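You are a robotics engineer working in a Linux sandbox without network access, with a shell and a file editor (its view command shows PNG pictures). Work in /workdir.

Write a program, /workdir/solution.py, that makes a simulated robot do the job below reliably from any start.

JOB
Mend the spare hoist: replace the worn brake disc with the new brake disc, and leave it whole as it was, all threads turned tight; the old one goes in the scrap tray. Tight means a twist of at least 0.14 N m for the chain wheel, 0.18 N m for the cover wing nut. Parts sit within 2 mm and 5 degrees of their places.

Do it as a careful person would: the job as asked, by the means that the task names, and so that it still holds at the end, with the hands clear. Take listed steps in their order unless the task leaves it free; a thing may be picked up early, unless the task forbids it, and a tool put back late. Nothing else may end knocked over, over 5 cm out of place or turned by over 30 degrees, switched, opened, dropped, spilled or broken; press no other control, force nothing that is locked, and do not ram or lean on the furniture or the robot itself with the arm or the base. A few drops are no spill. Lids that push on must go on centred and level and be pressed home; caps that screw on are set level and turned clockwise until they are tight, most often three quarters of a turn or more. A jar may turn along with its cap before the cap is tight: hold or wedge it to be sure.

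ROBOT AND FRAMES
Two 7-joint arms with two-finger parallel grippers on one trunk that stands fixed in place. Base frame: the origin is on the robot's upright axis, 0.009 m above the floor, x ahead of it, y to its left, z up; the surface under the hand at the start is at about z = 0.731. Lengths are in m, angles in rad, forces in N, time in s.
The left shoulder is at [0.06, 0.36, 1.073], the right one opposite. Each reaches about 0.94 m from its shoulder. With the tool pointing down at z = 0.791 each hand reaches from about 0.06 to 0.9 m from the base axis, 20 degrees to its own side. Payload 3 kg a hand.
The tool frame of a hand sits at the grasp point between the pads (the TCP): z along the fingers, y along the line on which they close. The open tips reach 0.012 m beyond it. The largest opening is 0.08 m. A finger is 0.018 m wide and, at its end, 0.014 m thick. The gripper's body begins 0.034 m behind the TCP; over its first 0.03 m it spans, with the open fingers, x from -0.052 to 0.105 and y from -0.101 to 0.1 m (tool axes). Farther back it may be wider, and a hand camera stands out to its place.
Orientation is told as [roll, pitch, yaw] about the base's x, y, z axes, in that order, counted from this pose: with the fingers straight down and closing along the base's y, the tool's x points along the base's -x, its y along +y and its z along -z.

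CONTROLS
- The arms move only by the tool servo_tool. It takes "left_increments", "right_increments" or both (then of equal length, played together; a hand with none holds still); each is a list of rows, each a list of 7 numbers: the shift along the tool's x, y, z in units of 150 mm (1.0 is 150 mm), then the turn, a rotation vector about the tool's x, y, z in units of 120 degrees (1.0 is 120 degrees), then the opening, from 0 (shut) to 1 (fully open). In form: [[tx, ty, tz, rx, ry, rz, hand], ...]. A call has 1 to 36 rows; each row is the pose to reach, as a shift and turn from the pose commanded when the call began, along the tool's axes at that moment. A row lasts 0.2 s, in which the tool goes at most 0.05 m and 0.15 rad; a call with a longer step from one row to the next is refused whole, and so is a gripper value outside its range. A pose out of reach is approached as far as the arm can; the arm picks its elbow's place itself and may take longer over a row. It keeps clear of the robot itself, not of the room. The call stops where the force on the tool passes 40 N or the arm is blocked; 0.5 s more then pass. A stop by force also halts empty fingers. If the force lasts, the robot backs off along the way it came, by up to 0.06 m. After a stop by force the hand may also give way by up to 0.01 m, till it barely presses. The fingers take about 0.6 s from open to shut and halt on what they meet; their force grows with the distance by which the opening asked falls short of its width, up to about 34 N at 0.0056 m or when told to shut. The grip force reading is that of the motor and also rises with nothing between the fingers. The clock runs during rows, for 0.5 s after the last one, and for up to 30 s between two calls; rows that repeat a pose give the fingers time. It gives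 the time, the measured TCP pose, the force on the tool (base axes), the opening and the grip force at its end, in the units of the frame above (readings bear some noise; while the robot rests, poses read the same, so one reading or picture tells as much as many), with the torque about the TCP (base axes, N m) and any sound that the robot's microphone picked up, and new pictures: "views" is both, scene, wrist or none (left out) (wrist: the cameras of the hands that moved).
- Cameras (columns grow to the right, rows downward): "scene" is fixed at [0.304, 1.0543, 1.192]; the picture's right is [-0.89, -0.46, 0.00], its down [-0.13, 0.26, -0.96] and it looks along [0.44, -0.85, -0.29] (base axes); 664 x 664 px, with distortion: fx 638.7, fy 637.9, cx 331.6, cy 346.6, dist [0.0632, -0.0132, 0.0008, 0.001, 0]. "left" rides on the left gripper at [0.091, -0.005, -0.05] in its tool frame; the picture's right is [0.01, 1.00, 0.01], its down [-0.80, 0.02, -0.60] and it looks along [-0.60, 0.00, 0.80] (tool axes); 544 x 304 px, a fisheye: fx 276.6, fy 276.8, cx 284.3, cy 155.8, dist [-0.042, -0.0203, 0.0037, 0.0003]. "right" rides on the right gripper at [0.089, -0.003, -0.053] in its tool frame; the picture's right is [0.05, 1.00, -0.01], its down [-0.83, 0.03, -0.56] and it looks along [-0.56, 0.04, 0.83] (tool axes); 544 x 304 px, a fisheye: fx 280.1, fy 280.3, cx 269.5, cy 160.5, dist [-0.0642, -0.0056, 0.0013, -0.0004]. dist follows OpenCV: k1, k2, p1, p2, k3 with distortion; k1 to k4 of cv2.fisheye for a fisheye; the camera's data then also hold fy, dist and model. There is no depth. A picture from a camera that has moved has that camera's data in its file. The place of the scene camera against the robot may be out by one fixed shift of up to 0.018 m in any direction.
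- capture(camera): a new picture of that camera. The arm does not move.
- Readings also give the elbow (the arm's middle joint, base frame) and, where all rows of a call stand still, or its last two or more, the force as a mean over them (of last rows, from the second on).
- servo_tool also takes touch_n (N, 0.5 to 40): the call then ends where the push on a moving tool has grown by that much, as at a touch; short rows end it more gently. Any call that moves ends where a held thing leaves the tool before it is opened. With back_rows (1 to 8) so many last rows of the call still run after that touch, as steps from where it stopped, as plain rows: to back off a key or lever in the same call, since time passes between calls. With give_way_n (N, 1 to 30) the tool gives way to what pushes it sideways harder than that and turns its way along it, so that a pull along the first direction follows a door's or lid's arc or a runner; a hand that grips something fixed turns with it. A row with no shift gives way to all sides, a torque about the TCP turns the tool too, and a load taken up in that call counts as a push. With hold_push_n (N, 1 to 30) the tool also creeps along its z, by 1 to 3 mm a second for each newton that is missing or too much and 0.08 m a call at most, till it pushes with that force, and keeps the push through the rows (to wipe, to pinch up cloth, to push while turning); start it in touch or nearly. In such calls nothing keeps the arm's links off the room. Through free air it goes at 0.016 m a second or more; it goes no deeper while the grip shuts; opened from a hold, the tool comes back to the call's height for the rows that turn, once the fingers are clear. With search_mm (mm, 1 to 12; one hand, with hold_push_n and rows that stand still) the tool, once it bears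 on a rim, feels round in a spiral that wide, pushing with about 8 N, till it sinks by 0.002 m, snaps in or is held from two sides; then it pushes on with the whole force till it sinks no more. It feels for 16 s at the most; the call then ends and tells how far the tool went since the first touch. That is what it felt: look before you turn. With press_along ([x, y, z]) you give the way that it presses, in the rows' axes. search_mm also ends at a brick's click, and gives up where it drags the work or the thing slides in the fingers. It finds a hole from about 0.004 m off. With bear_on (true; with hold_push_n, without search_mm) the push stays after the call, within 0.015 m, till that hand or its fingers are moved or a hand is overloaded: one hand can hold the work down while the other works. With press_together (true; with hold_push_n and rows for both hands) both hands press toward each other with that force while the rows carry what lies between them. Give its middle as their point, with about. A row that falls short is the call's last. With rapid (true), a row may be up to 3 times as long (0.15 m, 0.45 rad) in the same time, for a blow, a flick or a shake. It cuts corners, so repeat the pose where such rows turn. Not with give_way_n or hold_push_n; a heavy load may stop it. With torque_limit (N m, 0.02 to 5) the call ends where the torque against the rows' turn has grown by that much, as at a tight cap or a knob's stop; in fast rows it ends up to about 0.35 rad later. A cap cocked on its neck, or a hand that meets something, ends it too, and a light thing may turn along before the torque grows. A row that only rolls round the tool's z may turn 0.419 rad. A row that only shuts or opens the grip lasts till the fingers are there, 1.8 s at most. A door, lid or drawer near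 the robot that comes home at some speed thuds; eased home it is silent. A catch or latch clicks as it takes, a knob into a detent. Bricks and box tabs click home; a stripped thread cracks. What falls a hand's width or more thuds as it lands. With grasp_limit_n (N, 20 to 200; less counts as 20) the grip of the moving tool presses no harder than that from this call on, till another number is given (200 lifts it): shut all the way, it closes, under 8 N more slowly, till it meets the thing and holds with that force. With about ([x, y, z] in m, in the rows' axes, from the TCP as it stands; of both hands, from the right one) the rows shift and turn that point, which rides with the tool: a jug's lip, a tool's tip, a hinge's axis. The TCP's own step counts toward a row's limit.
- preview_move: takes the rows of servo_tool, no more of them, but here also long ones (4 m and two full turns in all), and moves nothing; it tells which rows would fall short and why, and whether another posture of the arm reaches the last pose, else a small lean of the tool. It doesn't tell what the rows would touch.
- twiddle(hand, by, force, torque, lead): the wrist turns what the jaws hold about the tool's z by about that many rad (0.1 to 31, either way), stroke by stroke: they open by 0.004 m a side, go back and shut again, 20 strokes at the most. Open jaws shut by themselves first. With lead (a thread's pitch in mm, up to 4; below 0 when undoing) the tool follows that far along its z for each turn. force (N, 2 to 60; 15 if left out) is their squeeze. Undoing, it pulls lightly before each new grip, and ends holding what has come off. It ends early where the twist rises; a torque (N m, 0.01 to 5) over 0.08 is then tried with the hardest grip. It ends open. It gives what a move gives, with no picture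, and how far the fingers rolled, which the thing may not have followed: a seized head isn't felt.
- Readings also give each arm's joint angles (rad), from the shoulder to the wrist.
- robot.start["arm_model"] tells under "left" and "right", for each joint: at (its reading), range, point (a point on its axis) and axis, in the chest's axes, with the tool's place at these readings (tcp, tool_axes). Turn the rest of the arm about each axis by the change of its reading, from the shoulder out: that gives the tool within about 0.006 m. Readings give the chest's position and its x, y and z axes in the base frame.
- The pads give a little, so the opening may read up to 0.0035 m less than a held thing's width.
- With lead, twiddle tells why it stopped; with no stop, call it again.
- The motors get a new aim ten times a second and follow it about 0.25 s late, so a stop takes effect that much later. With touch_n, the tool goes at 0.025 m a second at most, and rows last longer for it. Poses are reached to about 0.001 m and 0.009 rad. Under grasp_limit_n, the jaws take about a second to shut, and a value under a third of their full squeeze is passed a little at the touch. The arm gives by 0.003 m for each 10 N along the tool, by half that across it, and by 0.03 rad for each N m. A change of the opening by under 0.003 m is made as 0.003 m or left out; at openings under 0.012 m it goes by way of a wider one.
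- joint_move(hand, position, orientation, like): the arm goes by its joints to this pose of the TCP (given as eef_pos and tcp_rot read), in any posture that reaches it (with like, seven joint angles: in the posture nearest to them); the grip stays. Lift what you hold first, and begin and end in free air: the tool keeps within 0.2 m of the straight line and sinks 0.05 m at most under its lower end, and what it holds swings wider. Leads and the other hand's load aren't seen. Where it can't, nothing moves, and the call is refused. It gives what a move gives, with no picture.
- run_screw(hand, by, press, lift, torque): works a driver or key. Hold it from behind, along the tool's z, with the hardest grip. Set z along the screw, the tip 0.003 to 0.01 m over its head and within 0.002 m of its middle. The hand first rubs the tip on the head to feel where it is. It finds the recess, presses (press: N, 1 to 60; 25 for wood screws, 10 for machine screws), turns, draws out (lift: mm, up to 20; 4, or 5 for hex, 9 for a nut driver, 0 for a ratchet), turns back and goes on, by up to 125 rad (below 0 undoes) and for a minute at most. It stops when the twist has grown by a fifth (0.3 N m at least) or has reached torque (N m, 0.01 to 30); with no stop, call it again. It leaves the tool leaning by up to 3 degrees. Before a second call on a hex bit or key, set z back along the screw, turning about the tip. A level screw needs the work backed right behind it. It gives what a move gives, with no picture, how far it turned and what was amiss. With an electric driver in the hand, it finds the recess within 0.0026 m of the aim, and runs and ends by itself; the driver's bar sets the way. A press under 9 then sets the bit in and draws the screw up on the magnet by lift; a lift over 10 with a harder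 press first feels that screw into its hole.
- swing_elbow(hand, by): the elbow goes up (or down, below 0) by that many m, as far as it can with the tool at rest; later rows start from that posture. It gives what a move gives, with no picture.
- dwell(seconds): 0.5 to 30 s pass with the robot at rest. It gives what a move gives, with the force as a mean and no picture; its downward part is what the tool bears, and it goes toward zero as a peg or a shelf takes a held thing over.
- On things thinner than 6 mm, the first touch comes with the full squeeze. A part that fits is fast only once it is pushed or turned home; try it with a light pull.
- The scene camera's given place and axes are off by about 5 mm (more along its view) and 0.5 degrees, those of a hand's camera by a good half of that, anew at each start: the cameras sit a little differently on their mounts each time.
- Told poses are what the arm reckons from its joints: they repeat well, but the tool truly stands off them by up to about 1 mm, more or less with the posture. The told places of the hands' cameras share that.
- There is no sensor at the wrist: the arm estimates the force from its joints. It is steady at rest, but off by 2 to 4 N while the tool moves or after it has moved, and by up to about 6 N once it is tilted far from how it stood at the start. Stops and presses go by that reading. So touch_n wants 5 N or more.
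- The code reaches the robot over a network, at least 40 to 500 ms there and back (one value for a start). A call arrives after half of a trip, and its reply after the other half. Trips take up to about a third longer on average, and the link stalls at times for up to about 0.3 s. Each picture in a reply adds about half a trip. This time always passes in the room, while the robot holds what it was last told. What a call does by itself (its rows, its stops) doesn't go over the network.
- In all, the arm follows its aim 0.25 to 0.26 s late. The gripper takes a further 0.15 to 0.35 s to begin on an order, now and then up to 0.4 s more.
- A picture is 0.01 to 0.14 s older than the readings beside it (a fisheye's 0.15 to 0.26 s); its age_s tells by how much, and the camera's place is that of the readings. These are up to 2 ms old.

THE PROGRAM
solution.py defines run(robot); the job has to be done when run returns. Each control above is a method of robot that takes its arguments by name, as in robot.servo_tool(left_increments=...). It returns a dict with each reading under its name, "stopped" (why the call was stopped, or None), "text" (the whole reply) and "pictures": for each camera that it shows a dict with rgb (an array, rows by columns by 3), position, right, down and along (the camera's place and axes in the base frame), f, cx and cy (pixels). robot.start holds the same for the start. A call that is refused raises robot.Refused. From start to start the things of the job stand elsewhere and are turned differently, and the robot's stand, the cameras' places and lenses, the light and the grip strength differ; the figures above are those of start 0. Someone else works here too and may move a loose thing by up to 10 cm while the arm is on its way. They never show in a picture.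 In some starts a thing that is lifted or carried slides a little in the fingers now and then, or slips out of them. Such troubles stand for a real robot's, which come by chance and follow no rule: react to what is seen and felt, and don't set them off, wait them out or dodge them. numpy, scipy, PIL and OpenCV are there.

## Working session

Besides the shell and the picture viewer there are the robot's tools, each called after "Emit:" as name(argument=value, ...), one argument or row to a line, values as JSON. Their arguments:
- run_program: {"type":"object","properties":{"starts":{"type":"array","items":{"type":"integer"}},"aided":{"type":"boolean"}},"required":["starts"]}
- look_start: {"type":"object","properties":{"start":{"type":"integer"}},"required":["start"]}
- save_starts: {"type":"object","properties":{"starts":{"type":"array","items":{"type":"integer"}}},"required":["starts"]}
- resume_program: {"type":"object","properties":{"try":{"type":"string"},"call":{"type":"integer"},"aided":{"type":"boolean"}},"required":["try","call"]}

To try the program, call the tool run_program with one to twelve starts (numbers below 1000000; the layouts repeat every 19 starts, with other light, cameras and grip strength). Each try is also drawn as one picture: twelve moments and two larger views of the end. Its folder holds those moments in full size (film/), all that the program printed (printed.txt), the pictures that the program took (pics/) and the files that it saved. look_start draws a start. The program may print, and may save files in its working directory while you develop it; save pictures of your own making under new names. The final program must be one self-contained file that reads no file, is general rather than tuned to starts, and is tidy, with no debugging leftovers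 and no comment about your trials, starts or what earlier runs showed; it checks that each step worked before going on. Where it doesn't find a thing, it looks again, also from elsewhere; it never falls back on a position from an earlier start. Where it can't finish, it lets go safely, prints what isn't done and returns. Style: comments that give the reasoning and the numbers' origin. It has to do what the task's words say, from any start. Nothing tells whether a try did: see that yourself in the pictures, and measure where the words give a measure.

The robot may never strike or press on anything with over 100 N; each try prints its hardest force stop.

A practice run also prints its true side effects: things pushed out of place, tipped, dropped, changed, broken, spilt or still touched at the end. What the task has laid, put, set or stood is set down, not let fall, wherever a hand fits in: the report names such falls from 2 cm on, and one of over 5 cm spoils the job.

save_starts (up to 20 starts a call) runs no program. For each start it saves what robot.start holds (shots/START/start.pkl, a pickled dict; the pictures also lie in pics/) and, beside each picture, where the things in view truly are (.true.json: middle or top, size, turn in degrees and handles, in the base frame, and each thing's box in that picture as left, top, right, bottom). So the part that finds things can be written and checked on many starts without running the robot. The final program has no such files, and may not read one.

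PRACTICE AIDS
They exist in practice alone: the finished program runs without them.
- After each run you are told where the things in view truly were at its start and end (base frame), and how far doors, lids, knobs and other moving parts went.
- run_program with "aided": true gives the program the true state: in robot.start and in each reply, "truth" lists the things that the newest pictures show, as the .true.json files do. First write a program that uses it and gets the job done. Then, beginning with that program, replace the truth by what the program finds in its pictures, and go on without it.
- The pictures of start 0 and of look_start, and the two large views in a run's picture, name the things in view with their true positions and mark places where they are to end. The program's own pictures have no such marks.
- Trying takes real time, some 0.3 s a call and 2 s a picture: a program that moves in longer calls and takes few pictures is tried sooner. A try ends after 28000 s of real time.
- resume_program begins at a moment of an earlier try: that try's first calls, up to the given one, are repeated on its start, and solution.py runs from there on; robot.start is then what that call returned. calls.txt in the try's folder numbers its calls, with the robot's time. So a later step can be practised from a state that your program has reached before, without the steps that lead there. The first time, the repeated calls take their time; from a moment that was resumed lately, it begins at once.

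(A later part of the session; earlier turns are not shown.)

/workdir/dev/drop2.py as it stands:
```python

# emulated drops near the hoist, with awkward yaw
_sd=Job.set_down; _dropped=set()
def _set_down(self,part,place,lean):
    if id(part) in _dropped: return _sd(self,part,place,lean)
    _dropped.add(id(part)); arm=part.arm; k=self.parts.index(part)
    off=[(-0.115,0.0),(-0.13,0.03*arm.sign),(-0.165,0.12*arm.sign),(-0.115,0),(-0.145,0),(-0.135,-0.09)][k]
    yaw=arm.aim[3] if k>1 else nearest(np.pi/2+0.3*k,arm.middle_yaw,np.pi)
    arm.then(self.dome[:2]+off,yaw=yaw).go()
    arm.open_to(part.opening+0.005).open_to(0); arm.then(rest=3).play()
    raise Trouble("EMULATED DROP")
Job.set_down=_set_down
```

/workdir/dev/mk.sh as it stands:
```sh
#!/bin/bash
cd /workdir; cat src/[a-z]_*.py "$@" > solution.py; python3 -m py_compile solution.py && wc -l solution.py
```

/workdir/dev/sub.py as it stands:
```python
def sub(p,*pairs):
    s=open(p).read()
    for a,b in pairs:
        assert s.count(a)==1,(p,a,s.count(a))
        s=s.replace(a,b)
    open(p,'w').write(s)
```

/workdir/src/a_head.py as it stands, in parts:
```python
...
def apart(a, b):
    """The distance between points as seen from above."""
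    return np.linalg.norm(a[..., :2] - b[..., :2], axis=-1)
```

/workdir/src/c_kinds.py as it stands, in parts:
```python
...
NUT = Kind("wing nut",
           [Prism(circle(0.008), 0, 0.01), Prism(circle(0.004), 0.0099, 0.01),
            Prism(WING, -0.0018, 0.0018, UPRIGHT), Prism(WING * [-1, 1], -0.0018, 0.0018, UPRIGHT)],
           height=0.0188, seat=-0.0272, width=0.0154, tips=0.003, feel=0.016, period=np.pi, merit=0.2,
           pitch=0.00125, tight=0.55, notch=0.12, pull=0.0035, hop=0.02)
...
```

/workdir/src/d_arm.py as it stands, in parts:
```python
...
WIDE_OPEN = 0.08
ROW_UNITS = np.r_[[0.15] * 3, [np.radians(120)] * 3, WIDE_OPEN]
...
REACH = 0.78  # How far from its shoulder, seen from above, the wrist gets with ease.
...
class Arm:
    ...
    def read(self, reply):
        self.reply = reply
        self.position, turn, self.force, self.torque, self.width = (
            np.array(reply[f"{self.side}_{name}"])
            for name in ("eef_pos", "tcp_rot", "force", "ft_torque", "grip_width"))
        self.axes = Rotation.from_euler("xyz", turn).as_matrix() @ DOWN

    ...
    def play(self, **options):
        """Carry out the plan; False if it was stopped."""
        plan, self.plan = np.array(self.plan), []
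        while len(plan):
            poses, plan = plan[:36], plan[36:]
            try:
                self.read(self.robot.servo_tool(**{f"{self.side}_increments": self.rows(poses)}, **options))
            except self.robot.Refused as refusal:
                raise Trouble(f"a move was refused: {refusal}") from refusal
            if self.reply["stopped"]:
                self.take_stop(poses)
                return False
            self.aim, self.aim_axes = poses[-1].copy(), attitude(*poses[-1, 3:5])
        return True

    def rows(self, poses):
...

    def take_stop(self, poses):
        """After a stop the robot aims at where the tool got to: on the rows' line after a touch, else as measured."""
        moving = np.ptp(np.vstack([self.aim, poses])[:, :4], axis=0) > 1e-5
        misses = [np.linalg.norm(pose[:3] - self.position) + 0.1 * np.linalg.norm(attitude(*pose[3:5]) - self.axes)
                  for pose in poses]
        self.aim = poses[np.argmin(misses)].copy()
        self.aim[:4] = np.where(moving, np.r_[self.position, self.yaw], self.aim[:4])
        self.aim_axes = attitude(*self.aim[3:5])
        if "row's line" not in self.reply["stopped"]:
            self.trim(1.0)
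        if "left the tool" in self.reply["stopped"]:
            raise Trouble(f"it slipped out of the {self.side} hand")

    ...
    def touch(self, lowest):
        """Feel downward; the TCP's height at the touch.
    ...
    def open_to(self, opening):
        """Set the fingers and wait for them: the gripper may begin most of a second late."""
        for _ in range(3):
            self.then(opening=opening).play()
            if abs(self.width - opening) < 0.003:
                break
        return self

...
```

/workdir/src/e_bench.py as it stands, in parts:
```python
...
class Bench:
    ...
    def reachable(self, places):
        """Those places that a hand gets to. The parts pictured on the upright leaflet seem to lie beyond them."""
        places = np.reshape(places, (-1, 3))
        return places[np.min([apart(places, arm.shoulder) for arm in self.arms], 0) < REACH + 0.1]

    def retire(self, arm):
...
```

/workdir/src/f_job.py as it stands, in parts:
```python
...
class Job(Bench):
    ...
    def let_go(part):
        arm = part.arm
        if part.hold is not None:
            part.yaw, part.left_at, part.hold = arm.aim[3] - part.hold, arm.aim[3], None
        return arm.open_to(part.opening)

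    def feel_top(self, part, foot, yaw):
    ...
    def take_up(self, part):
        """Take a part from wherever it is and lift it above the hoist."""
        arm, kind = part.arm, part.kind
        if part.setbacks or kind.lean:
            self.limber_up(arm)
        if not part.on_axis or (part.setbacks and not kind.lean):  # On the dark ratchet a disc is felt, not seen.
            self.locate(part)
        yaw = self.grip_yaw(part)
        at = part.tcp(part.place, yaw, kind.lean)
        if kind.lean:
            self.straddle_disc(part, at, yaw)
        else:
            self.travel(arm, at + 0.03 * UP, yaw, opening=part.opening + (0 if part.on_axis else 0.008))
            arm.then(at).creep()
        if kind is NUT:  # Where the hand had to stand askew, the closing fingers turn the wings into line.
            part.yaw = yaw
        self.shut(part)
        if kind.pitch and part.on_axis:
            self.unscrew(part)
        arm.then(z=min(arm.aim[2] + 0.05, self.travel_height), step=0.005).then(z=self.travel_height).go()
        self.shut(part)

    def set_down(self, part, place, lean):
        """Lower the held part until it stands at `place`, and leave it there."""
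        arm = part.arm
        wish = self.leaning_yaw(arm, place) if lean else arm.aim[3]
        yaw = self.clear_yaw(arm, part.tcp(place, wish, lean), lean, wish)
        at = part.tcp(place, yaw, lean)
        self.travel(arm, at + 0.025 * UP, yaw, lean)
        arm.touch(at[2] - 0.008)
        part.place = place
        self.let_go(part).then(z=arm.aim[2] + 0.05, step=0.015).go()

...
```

```bash
cd /workdir && cat > /tmp/e.py <<'EOF'
import sys; sys.path.insert(0,'dev')
from sub import sub
sub('src/d_arm.py',
("""            poses, plan = plan[:36], plan[36:]
            try:
                self.read(self.robot.servo_tool(**{f"{self.side}_increments": self.rows(poses)}, **options))
""","""            lead_in = self.lead_in()
            poses, plan = np.split(plan, [36 - len(lead_in)])
            try:
                self.read(self.robot.servo_tool(**{f"{self.side}_increments": lead_in + self.rows(poses)}, **options))
"""),
("""    def take_stop(self, poses):
""","""    def lead_in(self):
        \"\"\"Rows that square the tool up first, if a stop or a pose out of reach has left it over 0.01 rad askew.\"\"\"
        row = self.rows([self.aim])[0]
        count = int(np.linalg.norm((row * ROW_UNITS)[3:6]) / 0.1 + 0.9)
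        return np.linspace([0] * 6 + row[6:], row, count + 1)[1:].tolist()

    def take_stop(self, poses):
"""))
sub('src/e_bench.py',
("""        return places[np.min([apart(places, arm.shoulder) for arm in self.arms], 0) < REACH + 0.1]
""","""        out = np.min([apart(places, arm.shoulder) for arm in self.arms], 0)
        return places[(0.25 < out) & (out < REACH + 0.1)]
"""))
sub('src/f_job.py',
("""        return arm.open_to(part.opening)
""","""        excess = max(arm.width - part.width - 0.0025, 0) if arm.aim[5] == 0 else 0  # It may be held by a wider part.
        return arm.open_to(min(part.opening + excess, WIDE_OPEN))
"""),
("""opening=part.opening + (0 if part.on_axis else 0.008))""","""opening=part.opening + (0 if part.on_axis else 0.011))"""),
("""        if kind is NUT:  # Where the hand had to stand askew, the closing fingers turn the wings into line.
            part.yaw = yaw
""","""        if kind is NUT and not part.on_axis:
            part.hold = 0  # Fingers that stand askew turn the wings into line, or hold their tips well enough to move it.
"""))
EOF
python3 /tmp/e.py; awk 'length>120' src/*.py; cat dev/slips.py | head -30; python3 dev/slips.py | tail -20 | cut -c1-200
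```

```text
            part.hold = 0  # Fingers that stand askew turn the wings into line, or hold their tips well enough to move it.
import glob,re,sys,numpy as np
for d in sorted(sum([glob.glob('/workdir/runs/%s*'%a) for a in sys.argv[1:]],[])):
    t=open(d+'/log.txt').read(); m=re.search(r'## survey (\S+) (\S+) (\S+) (\[.*?\])',t)
    if not m: continue
    dome=np.array(eval(m[4])); L=t.split('\n')
    for i,l in enumerate(L):
        if 'left the tool' in l:
            p=np.array(eval(re.search(r'p=(\[.*?\])',l)[1])); f=[x for x in L[i:i+80] if x.startswith('## fit')]
            print(d.split('/')[-1],l.split()[2],(p-dome).round(3),f and (f[0].split('[')[0][7:],(np.array(eval('['+f[0].split('[')[1])[:3])-dome).round(3).tolist()))
```

```bash
cd /workdir && cat > /tmp/e.py <<'EOF'
import sys; sys.path.insert(0,'dev')
from sub import sub
sub('src/f_job.py',
("""        excess = max(arm.width - part.width - 0.0025, 0) if arm.aim[5] == 0 else 0  # It may be held by a wider part.
        return arm.open_to(min(part.opening + excess, WIDE_OPEN))
""","""        least = arm.aim[5] or arm.width + 0.006  # Shut fingers may have caught it where it is wider.
        return arm.open_to(np.clip(least, part.opening, WIDE_OPEN))
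"""),
("""            part.hold = 0  # Fingers that stand askew turn the wings into line, or hold their tips well enough to move it.
""","""            part.hold = 0  # Fingers that stand askew turn the wings into line, or catch their tips and can move it so.
"""))
EOF
python3 /tmp/e.py; awk 'length>120' src/*.py; python3 dev/slips.py 02 03 2>&1 | tail -20 | cut -c1-200; dev/mk.sh dev/log2.py dev/drop2.py
```

```text
024_start0 screw_on/take_up [-0.004  0.005  0.01 ] ('chain wheel ', [-0.004, 0.005, -0.05])
024_start0 screw_on/take_up [-0.003  0.005  0.011] ('chain wheel ', [-0.003, 0.005, -0.05])
024_start0 screw_on/take_up [-0.004  0.005  0.009] ('chain wheel ', [-0.004, 0.005, -0.05])
024_start0 screw_on/take_up [-0.004  0.005  0.009] ('chain wheel ', [-0.003, 0.005, -0.05])
024_start0 screw_on/take_up [-0.003  0.004  0.008] []
032_start17 put_aside/set_down/travel/creep [-0.19  -0.    -0.043] ('chain wheel ', [-0.191, -0.0, -0.162])
033_start10 screw_on/take_up [-0.283 -0.014 -0.091] ('chain wheel ', [-0.281, -0.014, -0.166])
033_start10 screw_on/start_thread/slip_on/travel [-0.129  0.093  0.059] ('wing nut ', [-0.138, 0.096, -0.166])
033_start17 put_aside/set_down/travel/creep [-0.19  -0.11   0.016] ('wing nut ', [-0.191, -0.11, -0.161])
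033_start17 screw_on/take_up [-0.188 -0.11   0.06 ] ('wing nut ', [-0.185, -0.11, -0.161])
034_start115 screw_on/take_up [-0.19   0.001 -0.077] ('chain wheel ', [-0.191, 0.001, -0.155])
036_start124 screw_on/take_up [-0.191  0.002 -0.078] ('chain wheel ', [-0.191, 0.001, -0.166])
036_start128 screw_on/start_thread/slip_on/travel [-0.123  0.     0.06 ] ('chain wheel ', [-0.14, 0.002, -0.166])
036_start134 put_aside/set_down/travel [-0.238 -0.051  0.06 ] ('wing nut ', [-0.198, -0.032, -0.155])
036_start134 lay_on/slip_on/travel [-0.004  0.005  0.061] ('new disc ', [-0.136, 0.058, -0.155])
036_start134 screw_on/take_up [-0.19   0.002 -0.094] ('chain wheel ', [-0.191, 0.002, -0.155])
037_start11 put_aside/_set_down [-0.143 -0.     0.06 ] ('chain wheel ', [-0.121, 0.002, -0.157])
1152 solution.py
```

Emit:
run_program(
  starts=[9,3,5,7],
  aided=true,
)

```text
start 9: the program ran to its end; ended at 1765 s after 753 calls; force stops 0; side effects: none; picture: runs/038_start9/film.png
truly, at the start (base frame, m): bronze backing ring middle [0.692, 0.134, 0.819], turned -89.0 degrees; ratchet middle [0.692, 0.134, 0.826], turned -89.0 degrees; new brake disc middle [0.567, 0.267, 0.751], turned 71.0 degrees; hoist cover middle [0.692, 0.134, 0.867], turned -89.0 degrees; chain wheel middle [0.692, 0.134, 0.852], turned -89.0 degrees; cover wing nut middle [0.69, 0.196, 0.87], turned -89.0 degrees; cover wing nut middle [0.693, 0.072, 0.871], turned 9.0 degrees; hoist scrap top [0.626, -0.168, 0.735], turned -67.0 degrees; disc rest middle [0.568, 0.263, 0.74], turned -123.0 degrees; scrap tray middle [0.626, -0.168, 0.745], turned -67.0 degrees
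truly, at the end (base frame, m): bronze backing ring middle [0.692, 0.134, 0.819], turned -89.0 degrees; ratchet middle [0.692, 0.134, 0.826], turned -89.0 degrees; hoist cover middle [0.402, 0.314, 0.752], turned -81.0 degrees; chain wheel middle [0.692, 0.134, 0.852], turned -96.0 degrees; shaft cap middle [0.684, 0.143, 0.88], turned 22.0 degrees; cover wing nut middle [0.412, 0.173, 0.74], turned -93.0 degrees; cover wing nut middle [0.412, 0.033, 0.74], turned -72.0 degrees; worn brake disc middle [0.63, -0.172, 0.738], turned -170.0 degrees; hoist scrap top [0.629, -0.173, 0.735], turned -71.0 degrees
Trouble with the wing nut: EMULATED DROP.
Trouble with the wing nut: the fingers did not close on it squarely.
Trouble with the wing nut: it slipped out of the left hand.
Trouble with the wing nut: EMULATED DROP.
Trouble with the cover: EMULATED DROP.
Trouble with the cover: the left hand felt nothing beneath it.
Trouble with the cover: the left hand felt nothing beneath it.
Trouble with the cover: the left hand felt nothing beneath it.
Trouble with the shaft cap: EMULATED DROP.
Trouble with the chain wheel: EMULATED DROP.
Trouble with the chain wheel: it slipped out of the left hand.
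Trouble with the worn disc: EMULATED DROP.
Trouble with the worn disc: the worn disc is not to be seen.
Trouble with the shaft cap: it is not down on its seat.
Trouble with the shaft cap: the left hand met something on its way.
Trouble with the shaft cap: the left hand met something on its way.
Trouble with the shaft cap: the left hand cannot reach [0.776 0.086 0.806].
Trouble with the shaft cap: the left hand met something on its way.
Trouble with the shaft cap: the left hand met something on its way.
Stopped: every try with the shaft cap failed. Not done: press on the shaft cap, lay on the cover, screw on the wing nut, screw on the wing nut.

start 3: the program ran to its end; ended at 926 s after 400 calls; force stops 1, the hardest at 40 N; side effects: none; picture: runs/038_start3/film.png
truly, at the start (base frame, m): bronze backing ring middle [0.727, -0.095, 0.829], turned -94.0 degrees; ratchet middle [0.727, -0.095, 0.836], turned -94.0 degrees; new brake disc middle [0.703, 0.089, 0.761], turned 80.0 degrees; hoist cover middle [0.727, -0.095, 0.877], turned -94.0 degrees; chain wheel middle [0.727, -0.095, 0.863], turned -94.0 degrees; cover wing nut middle [0.731, -0.034, 0.883], turned 132.0 degrees; cover wing nut middle [0.722, -0.157, 0.881], turned -94.0 degrees; worn brake disc middle [0.727, -0.095, 0.843], turned -94.0 degrees; hoist scrap top [0.85, -0.327, 0.747], turned -98.0 degrees; disc rest middle [0.703, 0.089, 0.751], turned -100.0 degrees
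truly, at the end (base frame, m): bronze backing ring middle [0.727, -0.095, 0.829], turned -94.0 degrees; ratchet middle [0.727, -0.095, 0.836], turned -94.0 degrees; new brake disc middle [0.703, 0.089, 0.761], turned 80.0 degrees; hoist cover middle [0.498, 0.155, 0.764], turned -92.0 degrees; chain wheel middle [0.727, -0.095, 0.863], turned -94.0 degrees; shaft cap middle [0.621, -0.084, 0.753], turned -86.0 degrees; cover wing nut middle [0.538, -0.206, 0.752], turned -91.0 degrees; cover wing nut middle [0.536, -0.297, 0.752], turned -134.0 degrees; worn brake disc middle [0.727, -0.095, 0.843], turned -94.0 degrees; hoist scrap top [0.85, -0.327, 0.747], turned -98.0 degrees
Trouble with the wing nut: EMULATED DROP.
Trouble with the wing nut: the fingers did not close on it squarely.
Trouble with the wing nut: EMULATED DROP.
Trouble with the wing nut: the fingers did not close on it squarely.
Trouble with the cover: EMULATED DROP.
Trouble with the shaft cap: EMULATED DROP.
Trouble with the shaft cap: the right hand met something on its way.
Trouble with the shaft cap: the right hand met something on its way.
Trouble with the shaft cap: the right hand met something on its way.
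Trouble with the shaft cap: the right hand met something on its way.
Trouble with the shaft cap: the right hand met something on its way.
Stopped: every try with the shaft cap failed. Not done: put aside the shaft cap, put aside the chain wheel, scrap the worn disc, lay on the new disc, screw on the chain wheel, press on the shaft cap, lay on the cover, screw on the wing nut, screw on the wing nut.

start 5: the program ran to its end; ended at 1802 s after 841 calls; force stops 0; side effects: none; picture: runs/038_start5/film.png
truly, at the start (base frame, m): bronze backing ring middle [0.747, -0.075, 0.829], turned -96.0 degrees; ratchet middle [0.747, -0.075, 0.836], turned -96.0 degrees; new brake disc middle [0.848, 0.182, 0.76], turned 49.0 degrees; hoist cover middle [0.747, -0.075, 0.877], turned -96.0 degrees; chain wheel middle [0.747, -0.075, 0.862], turned -96.0 degrees; cover wing nut middle [0.753, -0.013, 0.88], turned -96.0 degrees; cover wing nut middle [0.74, -0.136, 0.88], turned -96.0 degrees; hoist scrap top [0.795, -0.31, 0.746], turned -94.0 degrees
truly, at the end (base frame, m): bronze backing ring middle [0.747, -0.075, 0.829], turned -96.0 degrees; ratchet middle [0.747, -0.075, 0.836], turned -96.0 degrees; new brake disc middle [0.746, -0.075, 0.843], turned 26.0 degrees; hoist cover middle [0.746, -0.075, 0.877], turned -96.0 degrees; chain wheel middle [0.747, -0.075, 0.862], turned -41.0 degrees; cover wing nut middle [0.753, -0.013, 0.88], turned -76.0 degrees; cover wing nut middle [0.74, -0.136, 0.88], turned -75.0 degrees; worn brake disc middle [0.795, -0.309, 0.749], turned -131.0 degrees; hoist scrap top [0.795, -0.31, 0.746], turned -94.0 degrees
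Trouble with the wing nut: EMULATED DROP.
Trouble with the wing nut: the fingers did not close on it squarely.
Trouble with the wing nut: EMULATED DROP.
Trouble with the cover: EMULATED DROP.
Trouble with the shaft cap: EMULATED DROP.
Trouble with the chain wheel: EMULATED DROP.
Trouble with the worn disc: EMULATED DROP.
The hoist is mended.

start 7: the program ran to its end; ended at 1310 s after 578 calls; force stops 0; side effects: none; picture: runs/038_start7/film.png
truly, at the start (base frame, m): bronze backing ring middle [0.655, 0.084, 0.829], turned -92.0 degrees; ratchet middle [0.655, 0.084, 0.836], turned -92.0 degrees; new brake disc middle [0.529, 0.291, 0.761], turned 62.0 degrees; hoist cover middle [0.655, 0.084, 0.877], turned -92.0 degrees; chain wheel middle [0.655, 0.084, 0.863], turned -92.0 degrees; cover wing nut middle [0.657, 0.146, 0.881], turned 58.0 degrees; cover wing nut middle [0.653, 0.022, 0.881], turned 139.0 degrees; worn brake disc middle [0.655, 0.084, 0.843], turned -92.0 degrees; hoist scrap top [0.674, -0.287, 0.745], turned -101.0 degrees; disc rest middle [0.532, 0.287, 0.75], turned -103.0 degrees; scrap tray middle [0.674, -0.287, 0.755], turned -101.0 degrees
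truly, at the end (base frame, m): bronze backing ring middle [0.655, 0.084, 0.829], turned -92.0 degrees; ratchet middle [0.655, 0.084, 0.836], turned -92.0 degrees; new brake disc middle [0.529, 0.291, 0.761], turned 62.0 degrees; hoist cover middle [0.655, 0.083, 0.877], turned -93.0 degrees; chain wheel middle [0.655, 0.084, 0.863], turned -92.0 degrees; cover wing nut middle [0.396, 0.175, 0.75], turned -89.0 degrees; cover wing nut middle [0.501, 0.114, 0.749], turned -125.0 degrees; worn brake disc middle [0.655, 0.084, 0.843], turned -92.0 degrees; hoist scrap top [0.674, -0.287, 0.745], turned -101.0 degrees; disc rest middle [0.532, 0.287, 0.75], turned -103.0 degrees
Trouble with the wing nut: EMULATED DROP.
Trouble with the wing nut: the fingers did not close on it squarely.
Trouble with the wing nut: EMULATED DROP.
Trouble with the wing nut: the wing nut is not to be seen.
Trouble with the wing nut: the wing nut is not to be seen.
Trouble with the wing nut: the left hand met something on its way.
Trouble with the wing nut: the wing nut is not to be seen.
Trouble with the wing nut: the wing nut is not to be seen.
Stopped: every try with the wing nut failed. Not done: put aside the wing nut, put aside the cover, put aside the shaft cap, put aside the chain wheel, scrap the worn disc, lay on the new disc, screw on the chain wheel, press on the shaft cap, lay on the cover, screw on the wing nut, screw on the wing nut.
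```

```bash
cd /workdir && f=runs/038_start9/log.txt; grep -n TROUBLE $f | cut -c1-130; n=$(grep -n 'TROUBLE.*not down on its seat' $f | head -1 | cut -d: -f1); sed -n "$((n-36)),$((n+22))p" $f | sed 's/, /,/g' | cut -c1-270
```

```text
413:## TROUBLE put_aside/_set_down EMULATED DROP
429:## TROUBLE put_aside/take_up/shut the fingers did not close on it squarely
434:## TROUBLE set_down/travel/creep/take_stop it slipped out of the left hand
525:## TROUBLE put_aside/_set_down EMULATED DROP
564:## TROUBLE put_aside/_set_down EMULATED DROP
601:## TROUBLE put_aside/_set_down/set_down/touch the left hand felt nothing beneath it
606:## TROUBLE free_hand/_set_down/set_down/touch the left hand felt nothing beneath it
611:## TROUBLE free_hand/_set_down/set_down/touch the left hand felt nothing beneath it
655:## TROUBLE put_aside/_set_down EMULATED DROP
725:## TROUBLE put_aside/_set_down EMULATED DROP
744:## TROUBLE put_aside/take_up/take_stop it slipped out of the left hand
817:## TROUBLE scrap/_set_down EMULATED DROP
886:## TROUBLE scrap/take_up/locate the worn disc is not to be seen
1038:## TROUBLE press_on/check_seat it is not down on its seat
1060:## TROUBLE locate/look_closely/travel/creep the left hand met something on its way
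1068:## TROUBLE locate/look_closely/travel/creep the left hand met something on its way
1080:## TROUBLE locate/look_closely/travel/creep the left hand cannot reach [0.776 0.086 0.806]
1089:## TROUBLE locate/look_closely/travel/creep the left hand met something on its way
1098:## TROUBLE locate/look_closely/travel/creep the left hand met something on its way
1101:## TROUBLE  every try with the shaft cap failed
1548 L screw_on/check_seat/feel_top/travel p=[0.6918,0.1334,0.9477] r=[0.0,0.002,-0.656] F=[1.8,0.5,0.6] Tz=-0.03 w=0.0216/0 j=[0.3,-0.2,1.0,-0.2]   
1551 L check_seat/feel_top/travel/creep p=[0.6912,0.1331,0.8929] r=[0.0,0.002,-0.656] F=[4.0,0.5,1.1] Tz=0.02 w=0.0216/0 j=[0.3,-0.2,0.9,-0.2]   
1555 L screw_on/check_seat/feel_top/touch p=[0.6914,0.1341,0.8811] r=[0.0,0.002,-0.656] F=[3.2,2.2,2.5] Tz=-0.01 w=0.0216/0 j=[0.3,-0.2,0.8,-0.2] TOUCH  
1556 L screw_on/check_seat/feel_top/touch p=[0.6913,0.134,0.8811] r=[0.0,0.002,-0.656] F=[3.8,2.2,2.8] Tz=0.00 w=0.0216/0 j=[0.3,-0.2,0.8,-0.2] TOUCH  
## feel chain wheel -0.2 entry 0.0105
1558 L screw_on/check_seat p=[0.6915,0.1335,0.9477] r=[0.0,0.002,-0.656] F=[2.2,-0.4,-0.2] Tz=-0.04 w=0.0216/0 j=[0.3,-0.2,1.0,-0.2]   
1560 L take_up/locate/look_closely/travel p=[0.5034,-0.0101,0.9473] r=[0.002,-0.002,-1.183] F=[1.0,-0.2,-0.8] Tz=-0.07 w=0.0797/0 j=[0.5,-0.2,0.8,-0.4]   
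1567 L locate/look_closely/travel/creep p=[0.5039,-0.0104,0.8056] r=[0.002,-0.002,-1.181] F=[1.7,-0.4,1.4] Tz=-0.09 w=0.0797/0 j=[0.4,-0.4,0.6,-0.2]   
1569 L take_up/locate/look_closely/look p=[0.5039,-0.0105,0.8057] r=[0.002,-0.002,-1.181] F=[1.8,-0.4,1.4] Tz=-0.09 w=0.0797/0 j=[0.4,-0.4,0.6,-0.2]   
## look 60
## match shaft cap 1 0.3758 [0.503,-0.0096,0.7311] 0.0
## fit shaft cap [0.5035,-0.0103,0.7311,-0.0001,0.9719]
1571 L press_on/take_up/travel/creep p=[0.5035,-0.0099,0.776] r=[0.002,-0.002,-1.181] F=[1.3,1.2,1.2] Tz=-0.04 w=0.0468/0 j=[0.4,-0.4,0.5,-0.2]   
1573 L press_on/take_up/creep p=[0.5034,-0.0102,0.746] r=[0.002,-0.002,-1.181] F=[2.6,2.0,1.8] Tz=-0.05 w=0.0468/0 j=[0.3,-0.5,0.5,-0.2]   
1575 L press_on/take_up/shut p=[0.5035,-0.0105,0.7457] r=[0.0,0.007,-1.177] F=[2.9,0.1,1.3] Tz=-0.07 w=0.0211/34 j=[0.3,-0.5,0.5,-0.2]   
1579 L press_on/take_up p=[0.5037,-0.0104,0.9476] r=[0.0,0.007,-1.177] F=[2.6,0.0,-0.4] Tz=-0.04 w=0.0211/34 j=[0.5,-0.2,0.8,-0.3]   [('cap',0.503,-0.007,0.929,22.0,85)]
1580 L press_on/take_up/shut p=[0.5036,-0.0103,0.9475] r=[0.002,-0.002,-1.176] F=[1.4,-0.6,-0.2] Tz=-0.03 w=0.0211/34 j=[0.5,-0.2,0.8,-0.4]   [('cap',0.503,-0.007,0.929,23.0,86)]
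1582 L press_on/slip_on/travel p=[0.6924,0.1341,0.9468] r=[0.002,0.0,-1.197] F=[0.9,-0.3,0.9] Tz=-0.08 w=0.0211/34 j=[0.4,-0.3,1.0,-0.7]   [('cap',0.691,0.138,0.928,21.0,86)]
1584 L press_on/slip_on/travel/creep p=[0.691,0.133,0.91] r=[0.0,0.0,-1.197] F=[1.0,-0.4,1.6] Tz=-0.14 w=0.0211/34 j=[0.4,-0.3,0.9,-0.7]   [('cap',0.69,0.136,0.891,21.0,86)]
1586 L press_on/slip_on p=[0.692,0.1335,0.91] r=[0.0,0.0,-1.197] F=[-0.4,-1.1,1.5] Tz=-0.13 w=0.0211/34 j=[0.4,-0.3,0.9,-0.7]   [('cap',0.691,0.137,0.891,21.0,86)]
1590 L press_on/slip_on/touch p=[0.6919,0.1333,0.8932] r=[0.0,0.0,-1.197] F=[2.2,-0.1,0.2] Tz=-0.06 w=0.0211/34 j=[0.4,-0.3,0.9,-0.7] TOUCH  [('cap',0.691,0.137,0.874,21.0,86)]
1592 L press_on/slip_on/touch p=[0.692,0.1333,0.8932] r=[0.0,0.0,-1.197] F=[2.0,0.7,1.5] Tz=-0.03 w=0.0211/34 j=[0.4,-0.3,0.9,-0.7] TOUCH  
1609 L press_on/slip_on p=[0.689,0.1406,0.891] r=[0.0,0.0,-1.223] F=[-1.6,-0.8,6.6] Tz=0.01 w=0.0211/34 j=[0.4,-0.3,0.9,-0.7]  ['went: [-0.003,0.0074,-0.0021]'] [('cap',0.688,0.144,0.873,23.0,96)]
1614 L press_on/slip_on p=[0.6839,0.1413,0.8829] r=[0.004,0.009,-1.195] F=[0.8,-1.1,1.9] Tz=-0.10 w=0.0211/34 j=[0.4,-0.3,0.8,-0.7] it sank and bears again,or is held from two sides; the comm ['went: [-0.0052,0.0009,-0.0081]'] [('cap',0.683,0.145,0.865,26.0,100)]
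1616 L press_on/let_go/open_to p=[0.6839,0.1414,0.8829] r=[-0.002,-0.002,-1.204] F=[2.5,0.0,0.0] Tz=-0.06 w=0.035/0 j=[0.4,-0.3,0.8,-0.7]   [('cap',0.684,0.143,0.864,21.0,86)]
1617 L press_on p=[0.6839,0.1419,0.9081] r=[-0.002,-0.002,-1.204] F=[2.4,-1.9,-0.5] Tz=0.00 w=0.035/0 j=[0.4,-0.3,0.9,-0.7]   
1619 L press_on/feel_top/travel/creep p=[0.6919,0.1338,0.9075] r=[-0.002,-0.002,-1.204] F=[2.1,2.1,0.8] Tz=0.03 w=0.0/26 j=[0.4,-0.3,0.9,-0.7]   
1621 L press_on/feel_top/touch p=[0.6922,0.1333,0.9023] r=[-0.002,-0.002,-1.195] F=[0.7,-1.1,0.7] Tz=0.01 w=0.0/26 j=[0.4,-0.3,0.9,-0.7] TOUCH  
1623 L press_on/feel_top/touch p=[0.6925,0.1335,0.9023] r=[-0.002,-0.002,-1.195] F=[0.8,-1.9,2.2] Tz=-0.03 w=0.0/26 j=[0.4,-0.3,0.9,-0.7] TOUCH  [('cap',0.684,0.143,0.865,21.0,86)]
## feel shaft cap 6.8 entry 0.0013
1624 L press_on p=[0.6921,0.1334,0.914] r=[-0.002,-0.002,-1.195] F=[1.8,-0.4,-2.4] Tz=-0.06 w=0.0/26 j=[0.4,-0.3,0.9,-0.7]   
1625 L check_seat/feel_top/travel/creep p=[0.691,0.1339,0.9071] r=[0.002,0.0,-1.201] F=[2.2,-0.7,1.1] Tz=-0.07 w=0.0/26 j=[0.4,-0.3,0.9,-0.7]   
1627 L press_on/check_seat/feel_top/touch p=[0.6911,0.1337,0.9022] r=[0.002,0.0,-1.201] F=[2.1,1.5,2.0] Tz=-0.08 w=0.0/26 j=[0.4,-0.3,0.9,-0.7] TOUCH  [('cap',0.684,0.143,0.865,22.0,86)]
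1629 L press_on/check_seat/feel_top/touch p=[0.6911,0.1338,0.9022] r=[0.002,0.0,-1.201] F=[1.6,0.7,1.4] Tz=-0.05 w=0.0/26 j=[0.4,-0.3,0.9,-0.7] TOUCH  [('cap',0.684,0.143,0.865,22.0,87)]
## feel shaft cap 6.7 entry 0.0013
1630 L press_on/check_seat p=[0.6913,0.1334,0.9476] r=[0.002,0.0,-1.201] F=[2.3,0.4,1.0] Tz=-0.10 w=0.0/26 j=[0.4,-0.2,1.0,-0.7]   [('cap',0.684,0.143,0.864,22.0,86)]
## TROUBLE press_on/check_seat it is not down on its seat
1632 L free_hand/let_go/open_to p=[0.6914,0.1334,0.9475] r=[0.002,0.0,-1.201] F=[2.3,0.5,1.0] Tz=-0.10 w=0.035/0 j=[0.4,-0.2,1.0,-0.7]   
1633 L free_hand p=[0.6914,0.1334,0.9475] r=[0.002,0.0,-1.201] F=[2.3,0.4,0.9] Tz=-0.10 w=0.035/0 j=[0.4,-0.2,1.0,-0.7]   
1636 L press_on/take_up/limber_up/travel p=[0.6149,0.3603,1.1002] r=[-0.004,0.004,0.002] F=[3.0,0.0,-0.2] Tz=-0.12 w=0.035/0 j=[0.2,0.0,1.2,0.0]   
1637 L take_up/limber_up/travel/creep p=[0.6149,0.36,1.1001] r=[0.002,-0.003,0.002] F=[3.1,0.0,0.9] Tz=-0.15 w=0.035/0 j=[0.2,-0.0,1.1,0.0]   
1638 L press_on/take_up/limber_up/unwind p=[0.6149,0.3601,1.1001] r=[0.002,-0.003,0.002] F=[3.1,0.0,0.8] Tz=-0.13 w=0.035/0 j=[0.2,-0.0,1.1,0.0]   
1641 L take_up/locate/look_closely/travel p=[0.6907,0.1327,0.9501] r=[-0.007,0.003,-1.201] F=[0.7,-0.9,0.7] Tz=-0.06 w=0.0799/0 j=[0.4,-0.2,1.0,-0.7]   
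1642 L locate/look_closely/travel/creep p=[0.6913,0.1337,0.9504] r=[-0.004,-0.005,-1.201] F=[0.0,-1.7,1.5] Tz=-0.07 w=0.0799/0 j=[0.4,-0.2,1.0,-0.7]   
1644 L take_up/locate/look_closely/look p=[0.6911,0.1335,0.9505] r=[0.005,-0.004,-1.201] F=[1.7,-0.2,0.2] Tz=-0.05 w=0.0799/0 j=[0.4,-0.2,1.0,-0.7]   
## look 61
## match shaft cap 1 0.0 [0.0,0.0,0.0] 0.0
1647 L take_up/locate/look_round/travel p=[0.6605,0.0732,0.9678] r=[-0.002,0.249,-0.002] F=[2.2,1.2,-0.3] Tz=-0.11 w=0.0799/0 j=[0.2,-0.0,1.3,0.4]   
1648 L locate/look_round/travel/creep p=[0.6612,0.074,0.9677] r=[-0.002,0.249,-0.002] F=[3.0,-0.9,0.9] Tz=-0.15 w=0.0799/0 j=[0.2,-0.0,1.3,0.4]   
1650 L take_up/locate/look_round/look p=[0.6612,0.074,0.9677] r=[-0.002,0.249,-0.002] F=[3.0,-0.9,0.9] Tz=-0.15 w=0.0799/0 j=[0.2,-0.0,1.3,0.4]   
## look 62
1652 L take_up/locate/look_round/travel p=[0.6611,0.1932,0.9678] r=[-0.004,0.249,-0.002] F=[2.5,-2.2,-0.3] Tz=-0.13 w=0.0799/0 j=[0.2,-0.0,1.3,0.3]   
1653 L locate/look_round/travel/creep p=[0.6612,0.1931,0.9677] r=[-0.002,0.249,-0.002] F=[2.5,-2.2,-0.3] Tz=-0.13 w=0.0799/0 j=[0.2,-0.0,1.3,0.3]   
1654 L take_up/locate/look_round/look p=[0.6619,0.1938,0.9677] r=[0.005,0.254,0.0] F=[0.2,-0.7,0.9] Tz=-0.09 w=0.0799/0 j=[0.2,-0.0,1.3,0.3]   
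## look 63
## match shaft cap 2 0.1486 [0.7756,0.0856,0.7311] 0.0
1657 L take_up/locate/look_closely/travel p=[0.7754,0.086,0.9473] r=[0.005,0.002,0.098] F=[2.0,-1.0,-0.4] Tz=-0.05 w=0.0799/0 j=[0.1,-0.1,1.2,0.5]   
1663 L locate/look_closely/travel/creep p=[0.7761,0.086,0.8186] r=[0.003,0.007,0.096] F=[1.5,-0.6,0.5] Tz=-0.05 w=0.0799/0 j=[0.1,-0.1,1.0,0.5] TOUCH  
## TROUBLE locate/look_closely/travel/creep the left hand met something on its way
```

```bash
cd /workdir && f=runs/038_start9/log.txt; sed -n '427,434p;592,616p' $f | sed 's/, /,/g' | cut -c1-250
```

```text
315 L put_aside/take_up/creep p=[0.5779,0.1344,0.7469] r=[-0.005,0.003,-0.047] F=[2.8,0.6,0.9] Tz=-0.08 w=0.0396/0 j=[-0.0,0.0,0.4,0.3]   
316 L put_aside/take_up/shut p=[0.5779,0.1344,0.747] r=[0.002,-0.004,-0.047] F=[4.4,-1.3,2.7] Tz=-0.12 w=0.0324/34 j=[-0.0,0.0,0.4,0.4]   [('nut',0.577,0.135,0.731,-93.0,1)]
## TROUBLE put_aside/take_up/shut the fingers did not close on it squarely
318 L free_hand/comes_up p=[0.5778,0.1345,0.7498] r=[0.002,-0.004,-0.047] F=[2.0,1.5,0.0] Tz=-0.16 w=0.0324/34 j=[-0.0,0.0,0.4,0.4]   [('nut',0.577,0.135,0.734,-93.0,1)]
323 L free_hand p=[0.5769,0.1342,0.9476] r=[0.002,-0.004,-0.047] F=[1.1,0.9,1.3] Tz=-0.17 w=0.0324/34 j=[-0.0,0.0,0.8,0.4]   [('nut',0.576,0.134,0.931,-93.0,1)]
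325 L free_hand/_set_down/set_down/travel p=[0.4115,0.1735,0.9473] r=[0.0,0.0,-0.047] F=[1.9,0.0,0.9] Tz=-0.02 w=0.0324/34 j=[0.0,0.0,0.7,0.4]   [('nut',0.411,0.174,0.931,-93.0,0)]
333 L _set_down/set_down/travel/creep p=[0.4111,0.1738,0.7719] r=[0.0,0.0,-0.047] F=[1.8,1.1,0.2] Tz=-0.09 w=0.0/26 j=[-0.0,0.0,0.1,0.4] the held thing left the tool; the commanded pose is now the   [('nut',0.41,0.17,0.731,-93.0,0)]
## TROUBLE set_down/travel/creep/take_stop it slipped out of the left hand
644 L put_aside/take_up/creep p=[0.5568,0.2607,0.774] r=[0.0,0.003,0.049] F=[1.8,-0.3,1.6] Tz=-0.11 w=0.0739/0 j=[-0.3,0.4,0.4,-0.0]   [('new',0.588,0.271,0.746,74.0,4),('cover',0.554,0.261,0.731,-86.0,14)]
645 L put_aside/take_up/shut p=[0.5569,0.2607,0.7743] r=[0.0,0.001,0.049] F=[2.1,-0.2,1.8] Tz=-0.12 w=0.0478/4 j=[-0.3,0.4,0.4,-0.0]   [('new',0.588,0.271,0.745,74.0,6),('cover',0.554,0.261,0.731,-87.0,14)]
649 L put_aside/take_up p=[0.5567,0.2606,0.9478] r=[0.001,0.003,0.049] F=[0.6,0.1,-1.3] Tz=-0.16 w=0.0478/21 j=[-0.4,0.0,0.7,0.2]   [('new',0.588,0.271,0.748,74.0,0),('cover',0.554,0.261,0.905,-87.0,14)]
650 L put_aside/take_up/shut p=[0.5568,0.2605,0.9476] r=[0.001,0.001,0.049] F=[0.6,0.1,-1.3] Tz=-0.15 w=0.0478/20 j=[-0.4,0.0,0.7,0.2]   [('cover',0.554,0.26,0.904,-87.0,14)]
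652 L put_aside/_set_down/set_down/travel p=[0.4012,0.3132,0.947] r=[0.001,0.001,0.049] F=[2.1,0.4,-0.8] Tz=-0.02 w=0.0478/20 j=[-0.4,-0.3,0.7,0.4]   [('cover',0.399,0.313,0.904,-87.0,14)]
659 L _set_down/set_down/travel/creep p=[0.4019,0.3127,0.7991] r=[0.004,-0.003,0.049] F=[0.3,1.2,-1.0] Tz=-0.05 w=0.0478/20 j=[-0.3,0.3,0.1,-0.0]   [('cover',0.399,0.313,0.756,-87.0,14)]
666 L put_aside/_set_down/set_down/touch p=[0.4019,0.3137,0.7651] r=[0.004,-0.004,0.051] F=[1.8,-0.9,-0.4] Tz=-0.04 w=0.0478/20 j=[-0.1,0.5,0.0,-0.2] TOUCH  [('cover',0.397,0.314,0.731,-85.0,2)]
667 L put_aside/_set_down/set_down/touch p=[0.4029,0.3136,0.7629] r=[0.002,-0.002,0.051] F=[2.5,0.8,-0.8] Tz=-0.03 w=0.0478/21 j=[-0.1,0.5,0.0,-0.2] TOUCH  [('cover',0.398,0.314,0.732,-85.0,0)]
668 L put_aside/_set_down/set_down/touch p=[0.4017,0.3131,0.7627] r=[0.002,-0.002,0.051] F=[3.8,1.4,-1.1] Tz=-0.03 w=0.0478/21 j=[-0.1,0.5,0.0,-0.2]   [('cover',0.397,0.313,0.731,-85.0,0)]
## TROUBLE put_aside/_set_down/set_down/touch the left hand felt nothing beneath it
669 L free_hand/comes_up p=[0.4017,0.3134,0.7685] r=[0.002,-0.002,0.051] F=[1.3,0.5,-2.2] Tz=-0.06 w=0.0478/20 j=[-0.1,0.5,0.1,-0.2]   [('cover',0.397,0.313,0.737,-85.0,0)]
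674 L free_hand p=[0.4022,0.3137,0.9474] r=[-0.002,0.002,0.052] F=[2.3,0.1,-4.4] Tz=-0.13 w=0.0478/21 j=[-0.5,-0.3,0.7,0.4]   [('cover',0.397,0.314,0.916,-85.0,0)]
681 L _set_down/set_down/travel/creep p=[0.4017,0.3133,0.799] r=[0.002,-0.005,0.052] F=[1.1,-1.7,0.8] Tz=-0.05 w=0.0478/21 j=[-0.4,0.3,0.1,-0.1]   [('cover',0.397,0.313,0.767,-85.0,0)]
688 L free_hand/_set_down/set_down/touch p=[0.4025,0.3133,0.7627] r=[-0.002,0.002,0.051] F=[2.9,-0.1,-2.3] Tz=-0.03 w=0.0478/21 j=[-0.1,0.6,0.0,-0.2]   
## TROUBLE free_hand/_set_down/set_down/touch the left hand felt nothing beneath it
689 L free_hand/comes_up p=[0.402,0.3135,0.7686] r=[-0.002,0.002,0.052] F=[0.5,-1.9,-2.4] Tz=-0.10 w=0.0478/20 j=[-0.1,0.6,0.1,-0.2]   
694 L free_hand p=[0.4014,0.3139,0.9474] r=[-0.002,0.002,0.052] F=[1.7,-0.6,0.1] Tz=-0.17 w=0.0478/20 j=[-0.5,-0.3,0.7,0.4]   
700 L _set_down/set_down/travel/creep p=[0.4019,0.3142,0.7996] r=[0.002,-0.003,0.051] F=[2.1,0.8,0.6] Tz=-0.11 w=0.0478/21 j=[-0.4,0.4,0.1,-0.1]   [('cover',0.397,0.314,0.768,-85.0,0)]
708 L free_hand/_set_down/set_down/touch p=[0.402,0.314,0.7625] r=[-0.002,0.004,0.052] F=[1.9,1.8,-1.0] Tz=-0.15 w=0.0478/21 j=[-0.1,0.6,0.1,-0.3]   [('cover',0.397,0.314,0.731,-85.0,0)]
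## TROUBLE free_hand/_set_down/set_down/touch the left hand felt nothing beneath it
709 L free_hand/comes_up p=[0.4022,0.3138,0.7685] r=[-0.003,0.004,0.052] F=[0.5,-0.3,-2.2] Tz=-0.09 w=0.0478/21 j=[-0.1,0.6,0.1,-0.3]   [('cover',0.397,0.314,0.737,-85.0,0)]
713 L free_hand p=[0.4017,0.3145,0.9474] r=[-0.003,0.004,0.052] F=[0.5,-0.1,-3.7] Tz=-0.10 w=0.0478/21 j=[-0.5,-0.3,0.7,0.4]   
720 L _set_down/set_down/travel/creep p=[0.4019,0.3138,0.7991] r=[0.002,-0.003,0.053] F=[0.6,-0.5,-3.2] Tz=-0.04 w=0.0478/21 j=[-0.4,0.4,0.1,-0.1]   [('cover',0.397,0.314,0.767,-85.0,0)]
727 L free_hand/_set_down/set_down/touch p=[0.4025,0.313,0.7633] r=[0.002,-0.003,0.053] F=[2.3,-0.4,0.2] Tz=-0.07 w=0.0478/21 j=[-0.1,0.6,0.0,-0.3] TOUCH  [('cover',0.398,0.313,0.732,-85.0,0)]
729 L free_hand/_set_down/set_down/touch p=[0.4022,0.3133,0.7628] r=[-0.002,-0.001,0.053] F=[0.1,0.6,-0.9] Tz=-0.06 w=0.0478/21 j=[-0.1,0.6,0.0,-0.3] TOUCH  [('cover',0.397,0.313,0.731,-85.0,0)]
```

```bash
cd /workdir && f=runs/038_start7/log.txt; n=$(grep -n 'TROUBLE.*EMULATED' $f | tail -1 | cut -d: -f1); sed -n "$((n-4)),$((n))p" $f | sed 's/, /,/g' | cut -c1-250; for r in runs/03[78]_*; do grep -B3 'TROUBLE.*EMULATED' $r/log.txt | grep -o "('[a-z]*', [0-9.]*, [-0-9.]*, 0.7[0-9]*, [-0-9.]*, [0-9]*)" | tr '\n' ' ' | sed 's/, /,/g'; echo; done
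```

```text
586 L put_aside/_set_down p=[0.525,0.1138,0.9578] r=[-0.007,0.0,-1.272] F=[-0.7,-0.3,0.0] Tz=-0.07 w=0.0147/34 j=[-0.4,0.1,0.8,-0.8]   [('nut',0.525,0.114,0.941,-73.0,0)]
587 L put_aside/_set_down/open_to p=[0.5249,0.1138,0.9578] r=[0.0,-0.005,-1.272] F=[-0.8,-0.4,0.4] Tz=-0.03 w=0.0339/0 j=[-0.4,0.1,0.8,-0.8]  ['heard: thud'] [('nut',0.501,0.114,0.735,-125.0,90)]
588 L put_aside/_set_down/open_to p=[0.5249,0.1138,0.9577] r=[0.0,-0.005,-1.272] F=[-0.8,-0.3,0.4] Tz=-0.03 w=0.0/26 j=[-0.4,0.1,0.8,-0.8]   
590 L put_aside/_set_down p=[0.5249,0.1138,0.9577] r=[0.0,-0.005,-1.272] F=[-0.9,-0.4,0.4] Tz=-0.03 w=0.0/27 j=[-0.4,0.1,0.8,-0.8]   
## TROUBLE put_aside/_set_down EMULATED DROP
('nut',0.538,-0.029,0.743,89.0,0) ('nut',0.523,-0.058,0.743,-75.0,0) ('cover',0.489,-0.148,0.744,-92.0,0) ('worn',0.515,-0.119,0.744,-119.0,0) 
('nut',0.613,0.088,0.747,90.0,0) ('nut',0.598,0.118,0.747,106.0,0) ('cover',0.563,0.208,0.747,-97.0,0) ('wheel',0.582,0.089,0.752,-6.0,0) ('wheel',0.582,0.089,0.747,-6.0,0) ('worn',0.592,-0.002,0.747,-113.0,0) 
('nut',0.612,-0.096,0.743,-91.0,0) ('cover',0.559,-0.205,0.743,-96.0,0) ('wheel',0.487,-0.171,0.74,-97.0,175) ('wheel',0.486,-0.172,0.743,-97.0,180) 
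('nut',0.577,0.134,0.731,-93.0,0) 
('nut',0.611,-0.094,0.743,-92.0,0) ('nut',0.597,-0.125,0.743,-75.0,0) ('cover',0.557,-0.214,0.74,-92.0,4) ('nut',0.538,-0.206,0.742,-91.0,2) ('nut',0.536,-0.297,0.743,-134.0,0) ('cover',0.557,-0.213,0.742,-92.0,4) ('nut',0.538,-0.205,0.743,-91.0,0) 
('nut',0.632,-0.075,0.742,85.0,0) ('nut',0.616,-0.105,0.742,103.0,0) ('cover',0.581,-0.195,0.742,-96.0,0) ('wheel',0.6,-0.076,0.742,-6.0,1) ('wheel',0.6,-0.077,0.742,-6.0,0) ('worn',0.61,-0.166,0.742,-117.0,0) 
('nut',0.54,0.083,0.741,-89.0,0) ('nut',0.501,0.114,0.735,-125.0,90) 
('nut',0.577,0.134,0.731,-93.0,0) ('nut',0.562,0.164,0.731,-77.0,0) ('new',0.588,0.271,0.748,74.0,1) ('cover',0.554,0.26,0.728,-86.0,14) ('rest',0.569,0.263,0.731,-123.0,0) ('wheel',0.547,0.134,0.732,-180.0,0) ('wheel',0.547,0.134,0.731,-180.0,0) ('worn',0.557,0.044,0.731,-101.0,0) 
```

```bash
cd /workdir && cat > /tmp/e.py <<'EOF'
import sys; sys.path.insert(0,'dev')
from sub import sub
sub('src/f_job.py',
("""        arm.touch(at[2] - 0.008)
        part.place = place
""","""        arm.touch(at[2] - 0.015)
        part.place = place
"""))
EOF
python3 /tmp/e.py; dev/mk.sh dev/log2.py; cat dev/res.py
```

```text
1140 solution.py
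#!/usr/bin/env python3
# summary of runs: feels and troubles
import sys,glob,re
for d in sorted(sum([glob.glob('/workdir/runs/%s*'%a) for a in sys.argv[1:]],[])):
    L=open(d+'/log.txt').read().split('\n')
    feel=[l.split(' entry')[0].split()[-1] for l in L if l.startswith('## feel')]
    tw=[float(l.split()[2]) for l in L if l.startswith('## twist')]; feel+=['| twist']+['%.2f'%(a-b) for a,b in zip(tw[::2],tw[1::2])]
    t=0; out=[]
    for l in L:
        if l and not l.startswith(('##',' ')): t=l.split()[0]
        if 'crack' in l or 'thud' in l: out.append('   %s SOUND %s'%(t,l[l.index('heard'):][:40]))
        if 'TROUBLE' in l: out.append('   %s %s'%(t,l[11:150]))
        if 'passed its limit' in l or 'blocked' in l or 'out of reach' in l: out.append('   %s %s %s'%(t,'REACH' if 'out of reach' in l else 'FORCE',l.split()[2]))
    print(d.split('/')[-1],t,'feel',' '.join(feel)); 
    if out: print('\n'.join(out[:14]))
```

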